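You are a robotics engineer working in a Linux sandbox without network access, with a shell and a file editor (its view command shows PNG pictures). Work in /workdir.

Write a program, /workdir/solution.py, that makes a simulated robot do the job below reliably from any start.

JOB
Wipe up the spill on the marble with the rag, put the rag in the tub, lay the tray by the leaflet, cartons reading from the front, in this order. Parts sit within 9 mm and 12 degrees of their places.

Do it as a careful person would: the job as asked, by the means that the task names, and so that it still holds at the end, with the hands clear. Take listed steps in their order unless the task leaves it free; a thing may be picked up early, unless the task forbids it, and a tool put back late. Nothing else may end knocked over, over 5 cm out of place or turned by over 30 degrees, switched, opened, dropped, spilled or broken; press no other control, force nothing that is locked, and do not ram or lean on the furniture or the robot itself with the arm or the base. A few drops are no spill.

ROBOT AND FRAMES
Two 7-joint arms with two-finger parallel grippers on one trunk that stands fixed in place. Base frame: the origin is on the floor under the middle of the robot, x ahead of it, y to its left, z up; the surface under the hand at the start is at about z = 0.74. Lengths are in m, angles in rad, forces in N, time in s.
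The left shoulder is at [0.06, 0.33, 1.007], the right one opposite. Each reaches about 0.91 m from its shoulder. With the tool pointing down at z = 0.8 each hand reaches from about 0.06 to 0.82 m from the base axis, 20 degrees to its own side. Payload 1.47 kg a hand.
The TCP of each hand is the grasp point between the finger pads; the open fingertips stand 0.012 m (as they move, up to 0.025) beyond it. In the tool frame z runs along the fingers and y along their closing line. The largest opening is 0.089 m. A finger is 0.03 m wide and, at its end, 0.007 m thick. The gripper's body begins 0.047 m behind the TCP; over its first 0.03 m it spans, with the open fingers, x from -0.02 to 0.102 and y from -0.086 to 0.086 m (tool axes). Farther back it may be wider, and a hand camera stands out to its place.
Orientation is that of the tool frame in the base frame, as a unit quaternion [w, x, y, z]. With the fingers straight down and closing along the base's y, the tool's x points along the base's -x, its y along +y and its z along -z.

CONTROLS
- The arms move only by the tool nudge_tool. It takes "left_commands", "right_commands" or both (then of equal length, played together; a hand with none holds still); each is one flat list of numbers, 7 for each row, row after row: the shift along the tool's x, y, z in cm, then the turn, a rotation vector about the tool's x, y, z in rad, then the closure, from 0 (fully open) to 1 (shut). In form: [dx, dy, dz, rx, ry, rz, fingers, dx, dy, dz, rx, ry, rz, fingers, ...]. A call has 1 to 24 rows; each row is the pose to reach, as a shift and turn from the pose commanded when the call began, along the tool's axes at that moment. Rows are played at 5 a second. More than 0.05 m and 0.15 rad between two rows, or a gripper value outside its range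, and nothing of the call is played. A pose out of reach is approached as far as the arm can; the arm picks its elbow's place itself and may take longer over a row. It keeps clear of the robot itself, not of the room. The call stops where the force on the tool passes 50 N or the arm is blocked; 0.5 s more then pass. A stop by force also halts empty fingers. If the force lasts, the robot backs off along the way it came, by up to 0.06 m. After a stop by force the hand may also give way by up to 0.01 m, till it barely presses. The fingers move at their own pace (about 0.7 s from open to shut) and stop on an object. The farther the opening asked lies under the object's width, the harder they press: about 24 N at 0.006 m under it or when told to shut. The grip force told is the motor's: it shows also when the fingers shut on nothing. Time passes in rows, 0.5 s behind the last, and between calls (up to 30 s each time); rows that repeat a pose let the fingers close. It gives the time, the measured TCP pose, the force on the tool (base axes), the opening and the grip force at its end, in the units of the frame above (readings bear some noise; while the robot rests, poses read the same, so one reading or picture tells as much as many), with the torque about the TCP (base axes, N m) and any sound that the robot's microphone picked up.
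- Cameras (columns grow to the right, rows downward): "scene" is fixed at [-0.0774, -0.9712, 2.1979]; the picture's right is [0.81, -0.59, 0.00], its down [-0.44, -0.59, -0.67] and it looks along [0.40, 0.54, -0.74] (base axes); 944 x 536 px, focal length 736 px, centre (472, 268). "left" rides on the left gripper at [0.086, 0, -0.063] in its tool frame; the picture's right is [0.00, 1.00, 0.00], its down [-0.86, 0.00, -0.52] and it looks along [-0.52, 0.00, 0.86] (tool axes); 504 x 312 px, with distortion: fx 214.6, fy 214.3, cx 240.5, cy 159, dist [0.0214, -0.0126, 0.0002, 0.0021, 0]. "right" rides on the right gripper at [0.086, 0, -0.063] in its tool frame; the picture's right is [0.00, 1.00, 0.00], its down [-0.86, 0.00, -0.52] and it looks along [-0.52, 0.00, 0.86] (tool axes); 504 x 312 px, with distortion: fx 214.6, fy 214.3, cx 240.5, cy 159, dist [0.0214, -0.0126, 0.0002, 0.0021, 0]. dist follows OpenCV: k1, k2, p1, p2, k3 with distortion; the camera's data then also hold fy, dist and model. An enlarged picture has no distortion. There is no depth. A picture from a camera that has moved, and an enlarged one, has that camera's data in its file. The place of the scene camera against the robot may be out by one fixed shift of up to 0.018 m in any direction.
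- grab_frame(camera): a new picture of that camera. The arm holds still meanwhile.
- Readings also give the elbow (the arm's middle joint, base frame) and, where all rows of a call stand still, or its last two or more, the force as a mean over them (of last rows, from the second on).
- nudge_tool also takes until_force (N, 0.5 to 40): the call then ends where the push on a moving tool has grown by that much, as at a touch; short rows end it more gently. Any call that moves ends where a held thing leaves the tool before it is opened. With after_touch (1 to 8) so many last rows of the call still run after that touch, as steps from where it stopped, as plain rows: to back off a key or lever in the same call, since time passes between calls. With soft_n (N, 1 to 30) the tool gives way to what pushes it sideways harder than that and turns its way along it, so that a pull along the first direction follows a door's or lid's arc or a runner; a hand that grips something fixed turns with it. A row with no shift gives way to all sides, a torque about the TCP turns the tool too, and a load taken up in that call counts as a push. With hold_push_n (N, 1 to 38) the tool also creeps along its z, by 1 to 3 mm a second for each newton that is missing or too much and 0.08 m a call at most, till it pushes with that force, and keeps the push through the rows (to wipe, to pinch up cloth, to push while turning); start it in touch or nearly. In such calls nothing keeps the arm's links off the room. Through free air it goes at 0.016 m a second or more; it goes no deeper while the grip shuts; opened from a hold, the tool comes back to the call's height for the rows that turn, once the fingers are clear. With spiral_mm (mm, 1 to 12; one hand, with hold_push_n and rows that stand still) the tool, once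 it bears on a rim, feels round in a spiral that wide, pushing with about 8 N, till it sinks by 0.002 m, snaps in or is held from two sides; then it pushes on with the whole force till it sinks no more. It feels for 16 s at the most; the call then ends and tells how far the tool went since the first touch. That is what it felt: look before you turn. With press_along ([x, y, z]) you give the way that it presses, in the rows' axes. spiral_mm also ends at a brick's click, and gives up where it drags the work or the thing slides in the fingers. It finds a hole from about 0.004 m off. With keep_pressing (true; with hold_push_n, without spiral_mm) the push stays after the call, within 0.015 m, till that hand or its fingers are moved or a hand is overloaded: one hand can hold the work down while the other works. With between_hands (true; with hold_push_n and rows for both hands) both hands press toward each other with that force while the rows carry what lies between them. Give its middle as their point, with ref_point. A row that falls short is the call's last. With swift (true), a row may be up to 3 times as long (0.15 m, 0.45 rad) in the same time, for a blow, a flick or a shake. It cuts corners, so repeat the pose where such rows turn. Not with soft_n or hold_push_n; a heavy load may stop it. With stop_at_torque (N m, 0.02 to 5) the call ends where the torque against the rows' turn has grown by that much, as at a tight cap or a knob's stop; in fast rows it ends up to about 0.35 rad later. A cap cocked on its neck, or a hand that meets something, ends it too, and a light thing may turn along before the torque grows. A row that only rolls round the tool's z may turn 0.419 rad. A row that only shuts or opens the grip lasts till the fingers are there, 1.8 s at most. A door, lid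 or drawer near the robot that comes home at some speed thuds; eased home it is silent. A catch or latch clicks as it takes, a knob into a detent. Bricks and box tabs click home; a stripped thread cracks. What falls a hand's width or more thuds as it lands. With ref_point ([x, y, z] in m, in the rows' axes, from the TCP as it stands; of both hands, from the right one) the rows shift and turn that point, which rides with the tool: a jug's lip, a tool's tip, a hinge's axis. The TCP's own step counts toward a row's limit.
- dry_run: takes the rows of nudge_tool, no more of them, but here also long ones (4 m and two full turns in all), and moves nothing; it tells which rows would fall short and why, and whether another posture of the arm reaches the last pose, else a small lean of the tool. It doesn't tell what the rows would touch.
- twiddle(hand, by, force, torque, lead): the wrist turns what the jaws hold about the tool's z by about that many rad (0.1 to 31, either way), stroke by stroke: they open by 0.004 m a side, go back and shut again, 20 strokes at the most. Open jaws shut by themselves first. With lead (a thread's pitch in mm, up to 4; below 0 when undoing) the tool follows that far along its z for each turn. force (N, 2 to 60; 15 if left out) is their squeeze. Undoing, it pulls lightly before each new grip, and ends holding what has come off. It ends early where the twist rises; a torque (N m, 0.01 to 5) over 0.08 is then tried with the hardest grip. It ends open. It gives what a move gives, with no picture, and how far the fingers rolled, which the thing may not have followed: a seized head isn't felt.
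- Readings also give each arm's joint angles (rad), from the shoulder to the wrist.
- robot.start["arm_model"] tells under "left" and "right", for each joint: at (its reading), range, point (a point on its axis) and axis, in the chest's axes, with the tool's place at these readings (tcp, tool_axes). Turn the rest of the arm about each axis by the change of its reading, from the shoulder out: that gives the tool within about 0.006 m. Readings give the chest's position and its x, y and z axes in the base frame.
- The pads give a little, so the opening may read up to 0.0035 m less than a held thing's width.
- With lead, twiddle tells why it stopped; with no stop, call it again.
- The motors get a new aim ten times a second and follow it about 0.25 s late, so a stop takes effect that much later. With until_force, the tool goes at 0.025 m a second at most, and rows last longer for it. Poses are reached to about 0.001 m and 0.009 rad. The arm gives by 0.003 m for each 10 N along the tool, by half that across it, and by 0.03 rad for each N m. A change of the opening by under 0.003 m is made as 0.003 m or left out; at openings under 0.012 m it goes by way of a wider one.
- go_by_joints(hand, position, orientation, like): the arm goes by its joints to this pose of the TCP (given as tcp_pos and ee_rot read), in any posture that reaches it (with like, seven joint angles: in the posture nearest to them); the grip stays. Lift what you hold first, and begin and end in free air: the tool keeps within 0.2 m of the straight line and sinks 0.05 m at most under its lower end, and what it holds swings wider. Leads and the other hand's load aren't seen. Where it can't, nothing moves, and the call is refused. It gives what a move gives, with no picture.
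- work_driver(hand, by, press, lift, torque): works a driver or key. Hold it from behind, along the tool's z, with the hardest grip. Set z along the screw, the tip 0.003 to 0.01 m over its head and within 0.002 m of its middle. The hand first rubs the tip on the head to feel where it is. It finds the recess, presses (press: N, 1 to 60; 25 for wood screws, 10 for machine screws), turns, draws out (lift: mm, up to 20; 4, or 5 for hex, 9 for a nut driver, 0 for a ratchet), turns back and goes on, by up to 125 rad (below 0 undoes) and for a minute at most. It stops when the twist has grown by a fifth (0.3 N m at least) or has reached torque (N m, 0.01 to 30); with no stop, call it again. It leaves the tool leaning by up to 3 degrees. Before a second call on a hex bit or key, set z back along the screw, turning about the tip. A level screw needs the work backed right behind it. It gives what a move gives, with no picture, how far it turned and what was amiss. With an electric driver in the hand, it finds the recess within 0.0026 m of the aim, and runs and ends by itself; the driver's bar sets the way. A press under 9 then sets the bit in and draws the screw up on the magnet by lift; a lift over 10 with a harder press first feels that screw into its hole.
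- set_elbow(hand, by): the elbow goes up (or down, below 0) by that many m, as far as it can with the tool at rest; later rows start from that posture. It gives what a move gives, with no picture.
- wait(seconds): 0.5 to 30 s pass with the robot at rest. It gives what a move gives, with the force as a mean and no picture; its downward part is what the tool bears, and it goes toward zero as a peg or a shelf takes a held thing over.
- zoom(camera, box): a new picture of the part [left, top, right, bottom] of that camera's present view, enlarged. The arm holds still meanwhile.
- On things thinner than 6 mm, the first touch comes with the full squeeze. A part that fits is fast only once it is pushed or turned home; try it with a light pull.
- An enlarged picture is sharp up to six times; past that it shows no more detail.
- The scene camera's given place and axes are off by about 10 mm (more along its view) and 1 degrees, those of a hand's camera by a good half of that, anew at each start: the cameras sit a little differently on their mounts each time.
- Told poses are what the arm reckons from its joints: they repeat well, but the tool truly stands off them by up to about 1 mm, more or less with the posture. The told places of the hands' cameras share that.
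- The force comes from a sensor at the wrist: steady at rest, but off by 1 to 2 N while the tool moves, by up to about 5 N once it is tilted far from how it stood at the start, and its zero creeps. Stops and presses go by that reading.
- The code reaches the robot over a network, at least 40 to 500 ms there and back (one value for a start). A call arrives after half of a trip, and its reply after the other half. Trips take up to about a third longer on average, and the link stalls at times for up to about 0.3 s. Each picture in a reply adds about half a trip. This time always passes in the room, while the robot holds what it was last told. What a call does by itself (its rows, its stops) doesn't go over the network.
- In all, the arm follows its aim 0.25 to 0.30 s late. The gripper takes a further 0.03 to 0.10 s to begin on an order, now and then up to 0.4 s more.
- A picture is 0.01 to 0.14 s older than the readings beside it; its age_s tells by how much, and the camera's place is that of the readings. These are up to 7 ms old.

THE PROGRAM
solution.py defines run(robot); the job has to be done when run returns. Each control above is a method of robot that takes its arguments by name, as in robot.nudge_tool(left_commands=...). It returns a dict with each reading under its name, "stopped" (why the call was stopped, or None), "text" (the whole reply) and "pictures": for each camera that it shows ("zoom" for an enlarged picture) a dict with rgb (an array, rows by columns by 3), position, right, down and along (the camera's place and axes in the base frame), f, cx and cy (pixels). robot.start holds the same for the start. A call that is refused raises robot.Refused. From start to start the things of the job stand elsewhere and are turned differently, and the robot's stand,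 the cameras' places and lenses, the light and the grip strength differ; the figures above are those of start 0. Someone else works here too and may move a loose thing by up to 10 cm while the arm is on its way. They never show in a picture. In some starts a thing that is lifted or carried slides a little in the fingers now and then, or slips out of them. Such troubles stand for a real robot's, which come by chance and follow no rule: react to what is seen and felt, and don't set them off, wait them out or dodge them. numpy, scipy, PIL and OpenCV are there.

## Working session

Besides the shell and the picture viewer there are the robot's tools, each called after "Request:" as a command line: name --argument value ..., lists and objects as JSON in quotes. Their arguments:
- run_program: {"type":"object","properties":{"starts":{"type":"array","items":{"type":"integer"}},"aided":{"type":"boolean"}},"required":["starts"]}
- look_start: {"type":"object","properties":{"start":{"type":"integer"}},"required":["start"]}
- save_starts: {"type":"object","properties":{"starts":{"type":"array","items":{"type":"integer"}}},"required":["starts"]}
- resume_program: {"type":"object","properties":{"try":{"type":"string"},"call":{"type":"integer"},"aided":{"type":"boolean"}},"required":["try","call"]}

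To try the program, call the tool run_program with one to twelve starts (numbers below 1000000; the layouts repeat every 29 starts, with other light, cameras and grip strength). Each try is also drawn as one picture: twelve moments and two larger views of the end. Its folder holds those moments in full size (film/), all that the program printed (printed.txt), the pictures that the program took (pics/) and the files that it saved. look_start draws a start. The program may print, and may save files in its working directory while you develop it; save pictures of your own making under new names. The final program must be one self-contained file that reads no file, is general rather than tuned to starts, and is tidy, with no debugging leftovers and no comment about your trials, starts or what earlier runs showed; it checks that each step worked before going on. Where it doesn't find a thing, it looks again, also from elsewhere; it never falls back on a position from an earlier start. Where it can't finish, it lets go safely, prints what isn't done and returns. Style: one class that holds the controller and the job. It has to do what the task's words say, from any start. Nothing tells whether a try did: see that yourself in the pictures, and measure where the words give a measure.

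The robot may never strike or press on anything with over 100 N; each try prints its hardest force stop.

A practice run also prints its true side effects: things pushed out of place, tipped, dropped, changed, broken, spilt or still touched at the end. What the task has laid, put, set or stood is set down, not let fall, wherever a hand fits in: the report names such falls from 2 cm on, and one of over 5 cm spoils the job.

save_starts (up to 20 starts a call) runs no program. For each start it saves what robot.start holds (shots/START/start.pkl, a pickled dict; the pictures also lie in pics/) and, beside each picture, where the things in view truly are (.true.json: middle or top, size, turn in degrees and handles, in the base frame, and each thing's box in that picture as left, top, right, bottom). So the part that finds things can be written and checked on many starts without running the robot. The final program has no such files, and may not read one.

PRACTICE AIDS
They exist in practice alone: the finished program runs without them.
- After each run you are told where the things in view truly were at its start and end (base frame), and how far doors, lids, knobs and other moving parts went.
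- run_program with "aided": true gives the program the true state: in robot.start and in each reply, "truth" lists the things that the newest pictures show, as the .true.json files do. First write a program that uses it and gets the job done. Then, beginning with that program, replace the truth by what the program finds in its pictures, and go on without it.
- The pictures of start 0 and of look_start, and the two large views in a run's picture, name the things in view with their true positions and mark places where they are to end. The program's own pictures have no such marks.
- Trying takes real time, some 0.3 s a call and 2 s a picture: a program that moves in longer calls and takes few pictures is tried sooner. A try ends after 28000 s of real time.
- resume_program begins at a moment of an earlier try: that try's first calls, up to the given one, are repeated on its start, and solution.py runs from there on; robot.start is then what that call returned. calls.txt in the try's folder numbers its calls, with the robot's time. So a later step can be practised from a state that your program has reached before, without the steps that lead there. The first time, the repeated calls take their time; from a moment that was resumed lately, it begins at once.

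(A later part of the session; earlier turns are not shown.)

Request:
run_program --starts '[39,40,42,43,45,46,48,50]' --aided true

```text
start 39: the program ran to its end; ended at 165 s after 100 calls; force stops 0; side effects: none; picture: runs/021_start39/film.png
truly, at the start (base frame, m): rag middle [0.558, -0.302, 0.751], its own corners [[0.521, -0.237, 0.743], [0.513, -0.254, 0.745], [0.494, -0.254, 0.743], [0.511, -0.241, 0.758]], 30% lying open; tub top [0.728, -0.35, 0.744], turned -90.0 degrees; guest tray middle [0.636, 0.084, 0.748], turned -94.0 degrees; dental kit carton middle [0.508, 0.436, 0.749], turned -87.0 degrees; comb carton middle [0.582, 0.44, 0.749], turned -103.0 degrees; soap carton middle [0.782, 0.463, 0.749], turned -37.0 degrees; shower cap carton middle [0.674, 0.328, 0.749], turned -71.0 degrees; sewing kit carton middle [0.755, 0.379, 0.749], turned -101.0 degrees; shampoo bottle middle [0.781, 0.086, 0.769], turned 101.0 degrees; conditioner bottle middle [0.753, 0.266, 0.769], turned -77.0 degrees; bath gel bottle middle [0.729, -0.167, 0.769], turned -38.0 degrees
truly, at the end (base frame, m): rag middle [0.73, -0.348, 0.765], its own corners [[0.706, -0.308, 0.747], [0.692, -0.303, 0.748], [0.669, -0.305, 0.748], [0.686, -0.293, 0.76]], 24% lying open; tub top [0.728, -0.35, 0.744], turned -90.0 degrees; guest tray middle [0.636, 0.084, 0.748], turned -94.0 degrees; dental kit carton middle [0.508, 0.436, 0.749], turned -87.0 degrees; comb carton middle [0.582, 0.44, 0.749], turned -103.0 degrees; soap carton middle [0.782, 0.463, 0.749], turned -37.0 degrees; shower cap carton middle [0.674, 0.328, 0.749], turned -71.0 degrees; sewing kit carton middle [0.755, 0.379, 0.749], turned -101.0 degrees; shampoo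 bottle middle [0.781, 0.086, 0.769], turned 101.0 degrees; conditioner bottle middle [0.753, 0.266, 0.769], turned -77.0 degrees; bath gel bottle middle [0.729, -0.167, 0.769], turned -38.0 degrees
done: finding the things
DROPPED rag
done: wiping up the spill
done: putting the rag in the tub
done: laying the tray
TRUE -94.0 dental -364,-144 7 t0 | comb -373,-24 -9 t0 | sewing -392,54 -7 t0 | shower -268,-23 23 t0 | soap -343,75 57 t0 | bath g 350,158  t0 | condit -84,104  t0 | shampo 94,97  t0
calls 100 pics 42 sim 165.3 real 497

start 40: the program ran to its end; ended at 246 s after 158 calls; force stops 0; side effects: none; picture: runs/021_start40/film.png
truly, at the start (base frame, m): rag middle [0.558, -0.352, 0.751], its own corners [[0.521, -0.287, 0.743], [0.513, -0.304, 0.745], [0.494, -0.304, 0.743], [0.511, -0.291, 0.758]], 30% lying open; tub top [0.728, -0.4, 0.744], turned -90.0 degrees; guest tray middle [0.61, 0.058, 0.748], turned 52.0 degrees; dental kit carton middle [0.472, 0.361, 0.749], turned -81.0 degrees; comb carton middle [0.59, 0.392, 0.749], turned -81.0 degrees; soap carton middle [0.67, 0.441, 0.749], turned -86.0 degrees; shower cap carton middle [0.668, 0.273, 0.749], turned -95.0 degrees; sewing kit carton middle [0.733, 0.352, 0.749], turned -79.0 degrees; shampoo bottle middle [0.631, -0.158, 0.769], turned -161.0 degrees; conditioner bottle middle [0.674, -0.218, 0.769], turned 102.0 degrees; bath gel bottle middle [0.821, 0.042, 0.769], turned 71.0 degrees
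truly, at the end (base frame, m): rag middle [0.731, -0.397, 0.761], its own corners [[0.702, -0.359, 0.747], [0.69, -0.351, 0.748], [0.668, -0.353, 0.747], [0.684, -0.342, 0.76]], 25% lying open; tub top [0.728, -0.4, 0.744], turned -90.0 degrees; guest tray middle [0.61, 0.058, 0.748], turned 52.0 degrees; dental kit carton middle [0.472, 0.361, 0.749], turned -81.0 degrees; comb carton middle [0.59, 0.392, 0.749], turned -81.0 degrees; soap carton middle [0.67, 0.441, 0.749], turned -86.0 degrees; shower cap carton middle [0.668, 0.273, 0.749], turned -95.0 degrees; sewing kit carton middle [0.733, 0.352, 0.749], turned -79.0 degrees; shampoo bottle middle [0.422, -0.08, 0.769], turned -164.0 degrees; conditioner bottle middle [0.4, 0.021, 0.769], turned 103.0 degrees
done: finding the things
DROPPED rag
done: wiping up the spill
done: putting the rag in the tub
done: laying the tray
TRUE 52.0 dental -176,-287 47 t0 | comb -273,-166 47 t0 | sewing -396,-128 49 t0 | shower -227,-131 33 t0 | soap -294,-233 42 t0 | bath g -11,224  t0 | condit 264,-143  t0 | shampo 330,-111  t0
calls 158 pics 60 sim 245.7 real 640

start 42: the program ran to its end; ended at 341 s after 195 calls; force stops 0; side effects: none; picture: runs/021_start42/film.png
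truly, at the start (base frame, m): rag middle [0.558, -0.302, 0.751], its own corners [[0.521, -0.237, 0.743], [0.513, -0.254, 0.745], [0.494, -0.254, 0.743], [0.511, -0.241, 0.758]], 30% lying open; tub top [0.728, -0.35, 0.744], turned -90.0 degrees; guest tray middle [0.652, 0.119, 0.748], turned -99.0 degrees; dental kit carton middle [0.512, 0.446, 0.749], turned -82.0 degrees; comb carton middle [0.614, 0.4, 0.749], turned -89.0 degrees; soap carton middle [0.77, 0.401, 0.749], turned -86.0 degrees; shower cap carton middle [0.708, 0.321, 0.749], turned -97.0 degrees; sewing kit carton middle [0.68, 0.447, 0.749], turned -84.0 degrees; shampoo bottle middle [0.684, -0.166, 0.769], turned -42.0 degrees; conditioner bottle middle [0.595, -0.111, 0.769], turned 103.0 degrees; bath gel bottle middle [0.695, -0.093, 0.769], turned -159.0 degrees; tub middle [0.728, -0.35, 0.76], turned -90.0 degrees
truly, at the end (base frame, m): rag middle [0.425, -0.469, 0.765], its own corners [[0.459, -0.499, 0.747], [0.468, -0.513, 0.76], [0.487, -0.508, 0.758], [0.465, -0.523, 0.798]], 25% lying open; tub top [0.413, -0.474, 0.744], turned -72.0 degrees; guest tray middle [0.652, 0.119, 0.748], turned -99.0 degrees; dental kit carton middle [0.512, 0.446, 0.749], turned -82.0 degrees; comb carton middle [0.614, 0.4, 0.749], turned -89.0 degrees; soap carton middle [0.77, 0.401, 0.749], turned -86.0 degrees; shower cap carton middle [0.708, 0.321, 0.749], turned -97.0 degrees; sewing kit carton middle [0.68, 0.447, 0.749], turned -84.0 degrees; shampoo bottle middle [0.684, -0.166, 0.769], turned -42.0 degrees; conditioner bottle middle [0.461, 0.041, 0.769], turned 123.0 degrees; bath gel bottle middle [0.695, -0.093, 0.769], turned -159.0 degrees; tub middle [0.413, -0.474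, 0.76], turned -72.0 degrees
done: finding the things
done: wiping up the spill
DROPPED rag
the tub is nowhere to be seen
done: putting the rag in the tub
done: laying the tray
TRUE -99.0 dental -323,-181 17 t0 | comb -294,-26 10 t0 | sewing -417,-68 15 t0 | shower -230,-20 2 t0 | soap -252,28 13 t0 | bath g 309,124  t0 | condit 213,-176  t0 | shampo 382,28  t0
calls 195 pics 80 sim 340.9 real 1239

start 43: the program ran to its end; ended at 263 s after 173 calls; force stops 0; side effects: none; picture: runs/021_start43/film.png
truly, at the start (base frame, m): rag middle [0.608, -0.302, 0.751], its own corners [[0.571, -0.237, 0.743], [0.563, -0.254, 0.745], [0.544, -0.254, 0.743], [0.561, -0.241, 0.758]], 30% lying open; tub top [0.778, -0.35, 0.744], turned -90.0 degrees; guest tray middle [0.663, 0.105, 0.748], turned 27.0 degrees; dental kit carton middle [0.567, 0.435, 0.749], turned -103.0 degrees; comb carton middle [0.642, 0.375, 0.749], turned -95.0 degrees; soap carton middle [0.824, 0.358, 0.749], turned -96.0 degrees; shower cap carton middle [0.719, 0.344, 0.749], turned -98.0 degrees; sewing kit carton middle [0.724, 0.437, 0.749], turned -76.0 degrees; shampoo bottle middle [0.677, -0.21, 0.769], turned 18.0 degrees; conditioner bottle middle [0.593, -0.109, 0.769], turned -25.0 degrees; bath gel bottle middle [0.715, -0.101, 0.769], turned 28.0 degrees
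truly, at the end (base frame, m): rag middle [0.782, -0.348, 0.762], its own corners [[0.767, -0.301, 0.747], [0.748, -0.3, 0.747], [0.72, -0.301, 0.747], [0.739, -0.288, 0.757]], 26% lying open; tub top [0.778, -0.35, 0.744], turned -90.0 degrees; guest tray middle [0.663, 0.105, 0.748], turned 27.0 degrees; dental kit carton middle [0.567, 0.435, 0.749], turned -103.0 degrees; comb carton middle [0.642, 0.375, 0.749], turned -95.0 degrees; soap carton middle [0.824, 0.358, 0.749], turned -96.0 degrees; shower cap carton middle [0.719, 0.344, 0.749], turned -98.0 degrees; sewing kit carton middle [0.724, 0.437, 0.749], turned -76.0 degrees; shampoo bottle middle [0.439, 0.121, 0.769], turned 17.0 degrees; conditioner bottle middle [0.481, -0.02, 0.769], turned -7.0 degrees; bath gel bottle middle [0.439, 0.04, 0.769], turned 48.0 degrees
done: finding the things
done: wiping up the spill
DROPPED rag
done: putting the rag in the tub
done: laying the tray
TRUE 27.0 dental -86,-329 50 t0 | comb -126,-195 58 t0 | sewing -294,-312 77 t0 | shower -180,-232 55 t0 | soap -213,-196 57 t0 | bath g 335,4  t0 | condit 325,29  t0 | shampo 298,-164  t0
calls 173 pics 63 sim 263.1 real 599

start 45: the program ran to its end; ended at 501 s after 304 calls; force stops 1, the hardest at 50 N; side effects: am tub was pushed out of place; picture: runs/021_start45/film.png
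truly, at the start (base frame, m): rag middle [0.558, -0.352, 0.751], its own corners [[0.521, -0.287, 0.743], [0.513, -0.304, 0.745], [0.494, -0.304, 0.743], [0.511, -0.291, 0.758]], 30% lying open; tub top [0.728, -0.4, 0.744], turned -90.0 degrees; guest tray middle [0.599, 0.049, 0.748], turned -106.0 degrees; dental kit carton middle [0.476, 0.365, 0.749], turned -82.0 degrees; comb carton middle [0.571, 0.384, 0.749], turned -110.0 degrees; soap carton middle [0.76, 0.331, 0.749], turned 179.0 degrees; shower cap carton middle [0.674, 0.263, 0.749], turned -88.0 degrees; sewing kit carton middle [0.669, 0.359, 0.749], turned -84.0 degrees; shampoo bottle middle [0.495, -0.176, 0.769], turned -155.0 degrees; conditioner bottle middle [0.756, -0.02, 0.769], turned 16.0 degrees; bath gel bottle middle [0.744, -0.27, 0.769], turned -112.0 degrees
truly, at the end (base frame, m): rag middle [0.782, -0.553, 0.775], its own corners [[0.758, -0.548, 0.743], [0.744, -0.553, 0.744], [0.716, -0.54, 0.743], [0.733, -0.514, 0.743]], 21% lying open; tub top [0.8, -0.648, 0.744], turned -86.0 degrees; guest tray middle [0.599, 0.049, 0.748], turned -106.0 degrees; dental kit carton middle [0.476, 0.365, 0.749], turned -82.0 degrees; comb carton middle [0.571, 0.384, 0.749], turned -110.0 degrees; soap carton middle [0.76, 0.331, 0.749], turned 179.0 degrees; shower cap carton middle [0.674, 0.263, 0.749], turned -88.0 degrees; sewing kit carton middle [0.669, 0.359, 0.749], turned -84.0 degrees; conditioner bottle middle [0.756, -0.02, 0.769], turned 16.0 degrees; bath gel bottle middle [0.744, -0.27, 0.769], turned -112.0 degrees
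done: finding the things
done: wiping up the spill
DROPPED rag
the tub is nowhere to be seen
the tub is nowhere to be seen
stopped, because the rag could not be put in the tub; not done: putting the rag in the tub, laying the tray
TRUE -106.0 dental -292,-197 24 t0 | comb -336,-64 -4 t0 | sewing -406,-62 22 t0 | shower -248,-31 18 t0 | soap -270,33 -75 t0 | bath g 373,275  t0 | condit 129,170  t0 | shampo 139,-204  t0
calls 304 pics 130 sim 500.6 real 2124

start 46: the program ran to its end; ended at 205 s after 132 calls; force stops 0; side effects: none; picture: runs/021_start46/film.png
truly, at the start (base frame, m): rag middle [0.558, -0.302, 0.751], its own corners [[0.521, -0.237, 0.743], [0.513, -0.254, 0.745], [0.494, -0.254, 0.743], [0.511, -0.241, 0.758]], 30% lying open; tub top [0.728, -0.35, 0.744], turned -90.0 degrees; guest tray middle [0.622, 0.094, 0.748], turned -77.0 degrees; dental kit carton middle [0.428, 0.314, 0.749], turned -118.0 degrees; comb carton middle [0.576, 0.432, 0.749], turned -72.0 degrees; soap carton middle [0.714, 0.508, 0.749], turned -102.0 degrees; shower cap carton middle [0.754, 0.336, 0.749], turned -85.0 degrees; sewing kit carton middle [0.753, 0.418, 0.749], turned -116.0 degrees; shampoo bottle middle [0.587, -0.118, 0.769], turned 30.0 degrees; conditioner bottle middle [0.71, -0.221, 0.769], turned 134.0 degrees; bath gel bottle middle [0.795, -0.057, 0.769], turned 94.0 degrees; tub middle [0.728, -0.35, 0.76], turned -90.0 degrees
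truly, at the end (base frame, m): rag middle [0.73, -0.347, 0.766], its own corners [[0.706, -0.326, 0.746], [0.692, -0.315, 0.747], [0.67, -0.307, 0.747], [0.682, -0.299, 0.75]], 22% lying open; tub top [0.728, -0.35, 0.744], turned -90.0 degrees; guest tray middle [0.622, 0.094, 0.748], turned -77.0 degrees; dental kit carton middle [0.428, 0.314, 0.749], turned -118.0 degrees; comb carton middle [0.576, 0.432, 0.749], turned -72.0 degrees; soap carton middle [0.714, 0.508, 0.749], turned -102.0 degrees; shower cap carton middle [0.754, 0.336, 0.749], turned -85.0 degrees; sewing kit carton middle [0.753, 0.418, 0.749], turned -116.0 degrees; shampoo bottle middle [0.46, 0.04, 0.769], turned 50.0 degrees; conditioner bottle middle [0.71, -0.221, 0.769], turned 134.0 degrees; bath gel bottle middle [0.795, -0.057, 0.769], turned 94.0 degrees
done: finding the things
DROPPED rag
done: wiping up the spill
done: putting the rag in the tub
done: laying the tray
TRUE -77.0 dental -280,-131 -41 t0 | comb -362,86 5 t0 | sewing -375,157 -39 t0 | shower -228,139 -8 t0 | soap -338,139 -25 t0 | bath g 292,183  t0 | condit 433,15  t0 | shampo 122,-218  t0
calls 132 pics 50 sim 205.4 real 588

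start 48: the program ran to its end; ended at 649 s after 303 calls; force stops 0; side effects: none; picture: runs/021_start48/film.png
truly, at the start (base frame, m): rag middle [0.608, -0.252, 0.751], its own corners [[0.571, -0.187, 0.743], [0.563, -0.204, 0.745], [0.544, -0.204, 0.743], [0.561, -0.191, 0.758]], 30% lying open; tub top [0.778, -0.3, 0.744], turned -90.0 degrees; guest tray middle [0.659, 0.159, 0.748], turned -97.0 degrees; dental kit carton middle [0.574, 0.468, 0.749], turned -76.0 degrees; comb carton middle [0.661, 0.432, 0.749], turned -88.0 degrees; soap carton middle [0.738, 0.553, 0.749], turned -127.0 degrees; shower cap carton middle [0.746, 0.374, 0.749], turned -95.0 degrees; sewing kit carton middle [0.839, 0.451, 0.749], turned -96.0 degrees; shampoo bottle middle [0.653, -0.125, 0.769], turned 72.0 degrees; conditioner bottle middle [0.615, -0.07, 0.769], turned -15.0 degrees; bath gel bottle middle [0.743, -0.079, 0.769], turned -107.0 degrees; tub middle [0.778, -0.3, 0.76], turned -90.0 degrees
truly, at the end (base frame, m): rag middle [0.535, 0.021, 0.77], its own corners [[0.567, 0.053, 0.756], [0.491, 0.045, 0.746], [0.459, 0.036, 0.753], [0.472, 0.041, 0.766]], 17% lying open; tub top [0.778, -0.3, 0.744], turned -90.0 degrees; guest tray middle [0.659, 0.159, 0.748], turned -97.0 degrees; dental kit carton middle [0.574, 0.468, 0.749], turned -76.0 degrees; comb carton middle [0.661, 0.432, 0.749], turned -88.0 degrees; soap carton middle [0.738, 0.553, 0.749], turned -127.0 degrees; shower cap carton middle [0.746, 0.374, 0.749], turned -95.0 degrees; sewing kit carton middle [0.839, 0.451, 0.749], turned -96.0 degrees; shampoo bottle middle [0.461, -0.019, 0.769], turned 111.0 degrees; conditioner bottle middle [0.459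, 0.061, 0.769], turned -15.0 degrees; bath gel bottle middle [0.743, -0.079, 0.769], turned -107.0 degrees
done: finding the things
done: wiping up the spill
DROPPED rag
the tub is nowhere to be seen
the tub is nowhere to be seen
the tub is nowhere to be seen
stopped, because the rag could not be put in the tub; not done: putting the rag in the tub, laying the tray
TRUE -97.0 dental -318,-113 21 t0 | comb -293,24 9 t0 | sewing -401,99 1 t0 | shower -246,16 2 t0 | soap -356,-14 -30 t0 | bath g 332,160  t0 | condit 228,-187  t0 | shampo 307,-223  t0
calls 303 pics 108 sim 649.1 real 1960

start 50: the program ran to its end; ended at 208 s after 125 calls; force stops 0; side effects: none; picture: runs/021_start50/film.png
truly, at the start (base frame, m): rag middle [0.558, -0.302, 0.751], its own corners [[0.521, -0.237, 0.743], [0.513, -0.254, 0.745], [0.494, -0.254, 0.743], [0.511, -0.241, 0.758]], 30% lying open; tub top [0.728, -0.35, 0.744], turned -90.0 degrees; guest tray middle [0.64, 0.095, 0.748], turned -82.0 degrees; dental kit carton middle [0.443, 0.409, 0.749], turned -55.0 degrees; comb carton middle [0.595, 0.372, 0.749], turned -79.0 degrees; soap carton middle [0.785, 0.362, 0.749], turned -54.0 degrees; shower cap carton middle [0.684, 0.311, 0.749], turned -80.0 degrees; sewing kit carton middle [0.69, 0.412, 0.749], turned -71.0 degrees; shampoo bottle middle [0.697, -0.155, 0.769], turned 107.0 degrees; conditioner bottle middle [0.632, -0.105, 0.769], turned -35.0 degrees; bath gel bottle middle [0.783, 0.195, 0.769], turned 50.0 degrees; leaflet middle [0.941, 0.05, 0.873], turned -89.0 degrees
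truly, at the end (base frame, m): rag middle [0.73, -0.351, 0.765], its own corners [[0.706, -0.334, 0.747], [0.69, -0.311, 0.747], [0.668, -0.309, 0.747], [0.683, -0.298, 0.753]], 24% lying open; tub top [0.728, -0.35, 0.744], turned -90.0 degrees; guest tray middle [0.64, 0.095, 0.748], turned -82.0 degrees; dental kit carton middle [0.443, 0.409, 0.749], turned -55.0 degrees; comb carton middle [0.595, 0.372, 0.749], turned -79.0 degrees; soap carton middle [0.785, 0.362, 0.749], turned -54.0 degrees; shower cap carton middle [0.684, 0.311, 0.749], turned -80.0 degrees; sewing kit carton middle [0.69, 0.412, 0.749], turned -71.0 degrees; shampoo bottle middle [0.697, -0.155, 0.769], turned 107.0 degrees; conditioner bottle middle [0.461, 0.06, 0.769], turned -34.0 degrees; bath gel bottle middle [0.783, 0.195, 0.769], turned 50.0 degrees
done: finding the things
DROPPED rag
done: wiping up the spill
done: putting the rag in the tub
done: laying the tray
TRUE -82.0 dental -360,-143 27 t0 | comb -303,49 3 t0 | sewing -396,50 11 t0 | shower -230,30 2 t0 | soap -199,137 28 t0 | bath g 27,204  t0 | condit 116,-182  t0 | shampo 361,-26  t0
calls 125 pics 51 sim 207.4 real 546
```

```bash
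cd /workdir && wc -l src/*.py && cat tmp/fuzz.txt | tail -40 && cat src/a_head.py
```

```text
  241 src/a_head.py
  328 src/b_see.py
  249 src/c_geom.py
  805 src/d_job.py
 1623 total
  File "/workdir/dev/rl.py", line 17, in load
    d=glob.glob('/workdir/runs/'+run)[0]; L=pickle.load(open(d+'/log.pkl','rb')); out={}
ResourceWarning: unclosed file <_io.BufferedReader name='/workdir/runs/020_start31/log.pkl'>
Exception ignored in: <_io.FileIO name='/workdir/runs/020_start32/log.pkl' mode='rb' closefd=True>
Traceback (most recent call last):
  File "/workdir/dev/rl.py", line 17, in load
    d=glob.glob('/workdir/runs/'+run)[0]; L=pickle.load(open(d+'/log.pkl','rb')); out={}
ResourceWarning: unclosed file <_io.BufferedReader name='/workdir/runs/020_start32/log.pkl'>
Exception ignored in: <_io.FileIO name='/workdir/runs/020_start33/log.pkl' mode='rb' closefd=True>
Traceback (most recent call last):
  File "/workdir/dev/rl.py", line 17, in load
    d=glob.glob('/workdir/runs/'+run)[0]; L=pickle.load(open(d+'/log.pkl','rb')); out={}
ResourceWarning: unclosed file <_io.BufferedReader name='/workdir/runs/020_start33/log.pkl'>
Exception ignored in: <_io.FileIO name='/workdir/runs/020_start34/log.pkl' mode='rb' closefd=True>
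Traceback (most recent call last):
  File "/workdir/dev/rl.py", line 17, in load
    d=glob.glob('/workdir/runs/'+run)[0]; L=pickle.load(open(d+'/log.pkl','rb')); out={}
ResourceWarning: unclosed file <_io.BufferedReader name='/workdir/runs/020_start34/log.pkl'>
Exception ignored in: <_io.FileIO name='/workdir/runs/020_start35/log.pkl' mode='rb' closefd=True>
Traceback (most recent call last):
  File "/workdir/dev/rl.py", line 17, in load
    d=glob.glob('/workdir/runs/'+run)[0]; L=pickle.load(open(d+'/log.pkl','rb')); out={}
ResourceWarning: unclosed file <_io.BufferedReader name='/workdir/runs/020_start35/log.pkl'>
Exception ignored in: <_io.FileIO name='/workdir/runs/020_start36/log.pkl' mode='rb' closefd=True>
Traceback (most recent call last):
  File "/workdir/dev/rl.py", line 17, in load
    d=glob.glob('/workdir/runs/'+run)[0]; L=pickle.load(open(d+'/log.pkl','rb')); out={}
ResourceWarning: unclosed file <_io.BufferedReader name='/workdir/runs/020_start36/log.pkl'>
Exception ignored in: <_io.FileIO name='/workdir/runs/020_start37/log.pkl' mode='rb' closefd=True>
Traceback (most recent call last):
  File "/workdir/dev/rl.py", line 17, in load
    d=glob.glob('/workdir/runs/'+run)[0]; L=pickle.load(open(d+'/log.pkl','rb')); out={}
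ResourceWarning: unclosed file <_io.BufferedReader name='/workdir/runs/020_start37/log.pkl'>
FALSE runs/020_start37 48 rag 1.0 0.025 False
Exception ignored in: <_io.FileIO name='/workdir/runs/020_start38/log.pkl' mode='rb' closefd=True>
Traceback (most recent call last):
  File "/workdir/dev/rl.py", line 17, in load
    d=glob.glob('/workdir/runs/'+run)[0]; L=pickle.load(open(d+'/log.pkl','rb')); out={}
ResourceWarning: unclosed file <_io.BufferedReader name='/workdir/runs/020_start38/log.pkl'>
27951
"""Wipe up the spill, put the rag in the tub, and lay the guest tray as its leaflet shows."""
import itertools
from types import SimpleNamespace

import cv2
import numpy as np
from scipy.optimize import least_squares, linprog
from scipy.spatial.transform import Rotation

PI = np.pi
TABLE = 0.74

# The robot. A tool pose is (x, y, z, yaw, lean): the jaws close along a level line, at yaw = pi the
# hand's camera is on the far side, and a lean above 0 raises the camera.
SIDE = {"left": 1, "right": -1}
SHOULDER = {hand: np.array([0.06, 0.33 * side, 1.007]) for hand, side in SIDE.items()}
CAMERA = np.array([0.086, 0.0, -0.063])
WRIST = 0.247
WIDEST = 0.0887
TIP_BY_OPENING = ([0.0, 0.022, 0.036, 0.052, 0.062, WIDEST], [0.0244, 0.0254, 0.0244, 0.0225, 0.0207, 0.0122])

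# The things: their sizes by kind, and for each its kind and colour (hue, its spread, least saturation).
SIZE = {"long": (0.19, 0.028, 0.018), "small": (0.052, 0.053, 0.018), "bottle": (0.023, 0.023, 0.058),
        "tray": (0.284, 0.178, 0.016), "tub": (0.18, 0.16, 0.04), "rag": (0.115, 0.115, 0.024),
        "leaflet": (0.42, 0.193, 0.265)}
KIND = {"tray": "tray", "tub": "tub", "rag": "rag", "leaflet": "leaflet", "dental kit": "long", "comb": "long",
        "sewing kit": "small", "shower cap": "small", "soap": "small",
        "bath gel": "bottle", "conditioner": "bottle", "shampoo": "bottle"}
COLOUR = {"tray": (224, 35, 0.08), "tub": (8, 9, 0.4), "rag": (62, 10, 0.6), "spill": (35, 9, 0.4),
          "comb": (262, 16, 0.22), "sewing kit": (145, 28, 0.24), "shower cap": (21, 11, 0.28),
          "soap": (228, 16, 0.36), "bath gel": (40, 10, 0.42), "conditioner": (340, 20, 0.2),
          "shampoo": (88, 16, 0.32)}
LOGO = {"long": (-0.0595, 0.0035, 0.0054), "small": (0.0, 0.0125, 0.0056)}    # x, y and radius of the printed ring
TRAY_FLOOR = 0.003

# The leaflet's plan, in the order of its steps: places on the tray, x to the right and y to the back.
PLACES = {"dental kit": (0.022, -0.0087), "comb": (0.022, -0.055),
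          "sewing kit": (0.089, 0.044), "shower cap": (0.022, 0.044), "soap": (-0.045, 0.044),
          "bath gel": (-0.106, -0.048), "conditioner": (-0.106, 0.0), "shampoo": (-0.106, 0.048)}
FRONT = -PI / 2                                                              # yaw of what reads from the robot
SKEW = np.radians(20)                                                        # a tray turned farther is set square
# Coloured patches of the leaflet's print: from its middle to the right, and up its face from the foot.
PRINT = [("soap", 0.113, 0.081), ("shower cap", 0.146, 0.081), ("sewing kit", 0.180, 0.081), ("comb", 0.142, 0.037),
         ("comb", -0.028, 0.050), ("soap", -0.024, 0.078), ("shower cap", 0.002, 0.069), ("sewing kit", 0.025, 0.061)]
LEAFLET_SLOPE = np.radians(54)


def wrap(angle, period=2 * PI):
    return (angle + period / 2) % period - period / 2


def frame(position=(0, 0, 0), yaw=0.0, pitch=0.0):
    """A 4 x 4 pose, turned about z and then about its own y."""
    c, s, cp, sp = np.cos(yaw), np.sin(yaw), np.cos(pitch), np.sin(pitch)
    x, y, z = position
    return np.array([[c * cp, -s, c * sp, x], [s * cp, c, s * sp, y], [-sp, 0, cp, z], [0, 0, 0, 1.0]])


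def yaw_of(pose):
    return np.arctan2(-pose[0, 1], pose[1, 1])


def tool_frame(pose):
    return frame(pose[:3], pose[3], PI + pose[4])


def tool_pose(matrix):
    return np.array([*matrix[:3, 3], yaw_of(matrix), np.arctan2(matrix[2, 0], -matrix[2, 2])])


def apply(pose, points):
    return np.asarray(points) @ pose[:3, :3].T + pose[:3, 3]


def carried(poses, points):
    """The points of a frame as they lie under each of its poses."""
    return points @ poses[:, :3, :3].transpose(0, 2, 1) + poses[:, None, :3, 3]


def resting(name, xy, yaw=0.0, floor=TABLE):
    """The pose of a thing's middle when it stands upright at xy."""
    return frame((xy[0], xy[1], floor + SIZE[KIND[name]][2] / 2), yaw)


def gap(a, b):
    """How far apart two poses are, seen from above."""
    return np.linalg.norm(a[:2, 3] - b[:2, 3])


def ring(length, width, radius, z, steps=5):
    """The outline of a level rectangle with round corners."""
    points = []
    for k, (i, j) in enumerate(((1, 1), (-1, 1), (-1, -1), (1, -1))):
        for a in np.linspace(k * PI / 2, (k + 1) * PI / 2, steps if radius else 1):
            points.append((i * (length / 2 - radius) + radius * np.cos(a),
                           j * (width / 2 - radius) + radius * np.sin(a), z))
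    return np.array(points)


def circle(radius, z):
    angles = np.linspace(0, 2 * PI, 20, endpoint=False)
    return np.c_[radius * np.cos(angles), radius * np.sin(angles), np.full(20, z)]


def block(xs, ys, zs):
    return np.array(list(itertools.product(xs, ys, zs)), float)


# Points that span what is seen of each kind in its own colour; of a bottle that is the body under the black cap.
HULL = {kind: block(*[(-s / 2, s / 2) for s in SIZE[kind]]) for kind in ("long", "small", "rag")}
HULL["tray"] = np.r_[ring(0.284, 0.178, 0.028, 0.0065), ring(0.272, 0.166, 0.022, -0.008)]
HULL["tub"] = np.r_[ring(0.18, 0.16, 0.01, 0.02), ring(0.176, 0.156, 0.01, -0.02)]
HULL["bottle"] = np.r_[circle(0.0115, -0.029), circle(0.0115, 0.01), circle(0.008, 0.0155)]
CAP = np.r_[circle(0.0096, 0.0155), circle(0.0096, 0.029)]
LID = circle(0.0072, 0.029)                                                  # the coloured disc on the cap


def tip_length(opening):
    return np.interp(opening, *TIP_BY_OPENING)


def finger_blocks(opening):
    """Convex pieces, in the tool frame, that hold the fingers and their links."""
    tip, half = tip_length(opening), opening / 2
    pieces = []
    for s in (-1, 1):
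        def level(z, width, inner, outer):
            return block((-width, width), (s * inner, s * outer), (z,))
        knuckle = level(tip - 0.036, 0.016, half, half + 0.017)
        root = level(tip - 0.062, 0.017, max(half - 0.018, 0), half + 0.03)
        pieces += [np.r_[level(tip, 0.015, half, half + 0.007), level(tip - 0.018, 0.015, half, half + 0.009), knuckle],
                   np.r_[knuckle, root]]
    return pieces


def project(view, points):
    local = (np.asarray(points) - view.position) @ view.axes
    return view.centre + view.f * local[..., :2] / np.maximum(local[..., 2:], 0.005)


def unproject(view, pixels, z):
    """Where the sight lines through these pixels meet the level z."""
    flat = (np.asarray(pixels, float) - view.centre) / view.f
    rays = np.concatenate([flat, np.ones_like(flat[..., :1])], -1) @ view.axes.T
    return view.position + rays * (z - view.position[2]) / np.minimum(rays[..., 2:], -0.05)


def sample(image, pixels):
    """The image's values at these pixels; 0 outside it."""
    grid = np.asarray(pixels, np.float32)
    values = cv2.remap(image.astype(np.float32), grid.reshape(-1, grid.shape[-2], 2), None, cv2.INTER_LINEAR)
    return values.reshape(grid.shape[:-1] + image.shape[2:])


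def outline(view, points):
    return cv2.convexHull(np.clip(project(view, points), -1e4, 1e4).astype(np.float32))[:, 0]


def painted(view, points):
    """The mask of the pixels that the hull of these points covers."""
    mask = np.zeros(view.rgb.shape[:2], np.uint8)
    cv2.fillConvexPoly(mask, np.round(outline(view, points) * 16).astype(np.int32), 1, shift=4)
    return mask > 0


def morph(mask, operation, radius):
    kernel = cv2.getStructuringElement(cv2.MORPH_ELLIPSE, (2 * radius + 1,) * 2)
    return cv2.morphologyEx(mask.astype(np.uint8), operation, kernel) > 0


def blur(image, sigma):
    return cv2.GaussianBlur(image.astype(np.float32), (0, 0), sigma)


def blobs(mask, least):
    """The connected parts of a mask, largest first."""
    count, labels, stats, _ = cv2.connectedComponentsWithStats(mask.astype(np.uint8))
    order = sorted(range(1, count), key=lambda k: -stats[k, 4])
    return [labels == k for k in order[:12] if stats[k, 4] >= least]


def pixels_of(mask):
    return np.argwhere(mask)[:, ::-1].astype(float)


def straighten(picture):
    """A picture without distortion, with the camera's place as it is told."""
    rgb, f, cx, cy = picture["rgb"], picture["f"], picture["cx"] - 0.5, picture["cy"] - 0.5
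    valid = np.ones(rgb.shape[:2], np.uint8)
    if picture.get("dist") is not None:
        lens, ideal = (np.array([[f, 0, cx], [0, fy, cy], [0, 0, 1]]) for fy in (picture.get("fy", f), f))
        maps = cv2.initUndistortRectifyMap(lens, np.array(picture["dist"]), None, ideal, rgb.shape[1::-1], cv2.CV_32FC1)
        rgb = cv2.remap(rgb, *maps, cv2.INTER_LINEAR, borderMode=cv2.BORDER_REPLICATE)
        valid = cv2.remap(valid, *maps, cv2.INTER_NEAREST)
    return SimpleNamespace(rgb=rgb, valid=valid > 0, f=f, centre=np.array([cx, cy]), position=np.array(picture["position"]),
                           axes=np.array([picture["right"], picture["down"], picture["along"]]).T)


def remount(view, mount):
    """The view as it is when the camera sits off its told place by mount (shift and turn in its own axes)."""
    return SimpleNamespace(**{**vars(view), "position": view.position + view.axes @ mount[:3],
                              "axes": view.axes @ Rotation.from_rotvec(mount[3:]).as_matrix()})


def add_colours(view, white):
    """Adds hue, saturation, brightness and brightness against the surroundings; white is the marble's colour."""
    view.balanced = blur(view.rgb, 0.7) / white.astype(np.float32) + 0.01
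    view.hue, view.saturation, view.value = cv2.split(cv2.cvtColor(view.balanced, cv2.COLOR_RGB2HSV))
    plain = (view.valid & (view.saturation < 0.2) & (view.value > 0.4))[::4, ::4]
    spread = 0.035 * view.f / 4 / (view.position[2] - TABLE)
    around = (blur(view.value[::4, ::4] * plain, spread) + 0.01) / (blur(plain, spread) + 0.01)
    view.shade = view.value / cv2.resize(around, view.value.shape[::-1])
    view.logarithm = np.log(view.balanced + 0.08)
    view.inner = morph(np.pad(view.valid, 1), cv2.MORPH_ERODE, 3)[1:-1, 1:-1]
    view.masks = {}
    return view


def marble_colour(views):
    """The colour that this camera gives to the marble, which fills most of these views."""
    pixels = np.concatenate([blur(v.rgb, 1.5)[v.valid][::7] for v in views]) + 1
    tint = np.log(pixels / pixels.mean(1, keepdims=True))
    for tolerance in (np.inf, 0.08, 0.03):
        near = abs(tint - np.median(tint, 0)).max(1) < tolerance
        pixels, tint = pixels[near], tint[near]
    return np.exp(np.median(tint, 0)) * np.median(pixels.mean(1))


def colour_mask(view, name, level=0):
    """The pixels in a thing's colour; the higher levels also take in paler ones, as under a sheen."""
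    if (name, level) not in view.masks:
        if name in COLOUR:
            hue, spread, least = COLOUR[name]
            mask = (abs(wrap(view.hue - hue, 360)) < spread) & (view.saturation > least * (1, 0.75, 0.5, 0.2)[level])
            mask &= view.shade > 0.1
            if name == "tray":
                mask = morph(mask & (view.saturation < 0.26) & (view.shade > 0.55), cv2.MORPH_OPEN, 1)
        else:
            mask = (view.shade < (0.3, 0.42, 0.56)[level]) & (view.value * view.saturation < 0.07)
        view.masks[name, level] = mask & view.valid
    return view.masks[name, level]
```

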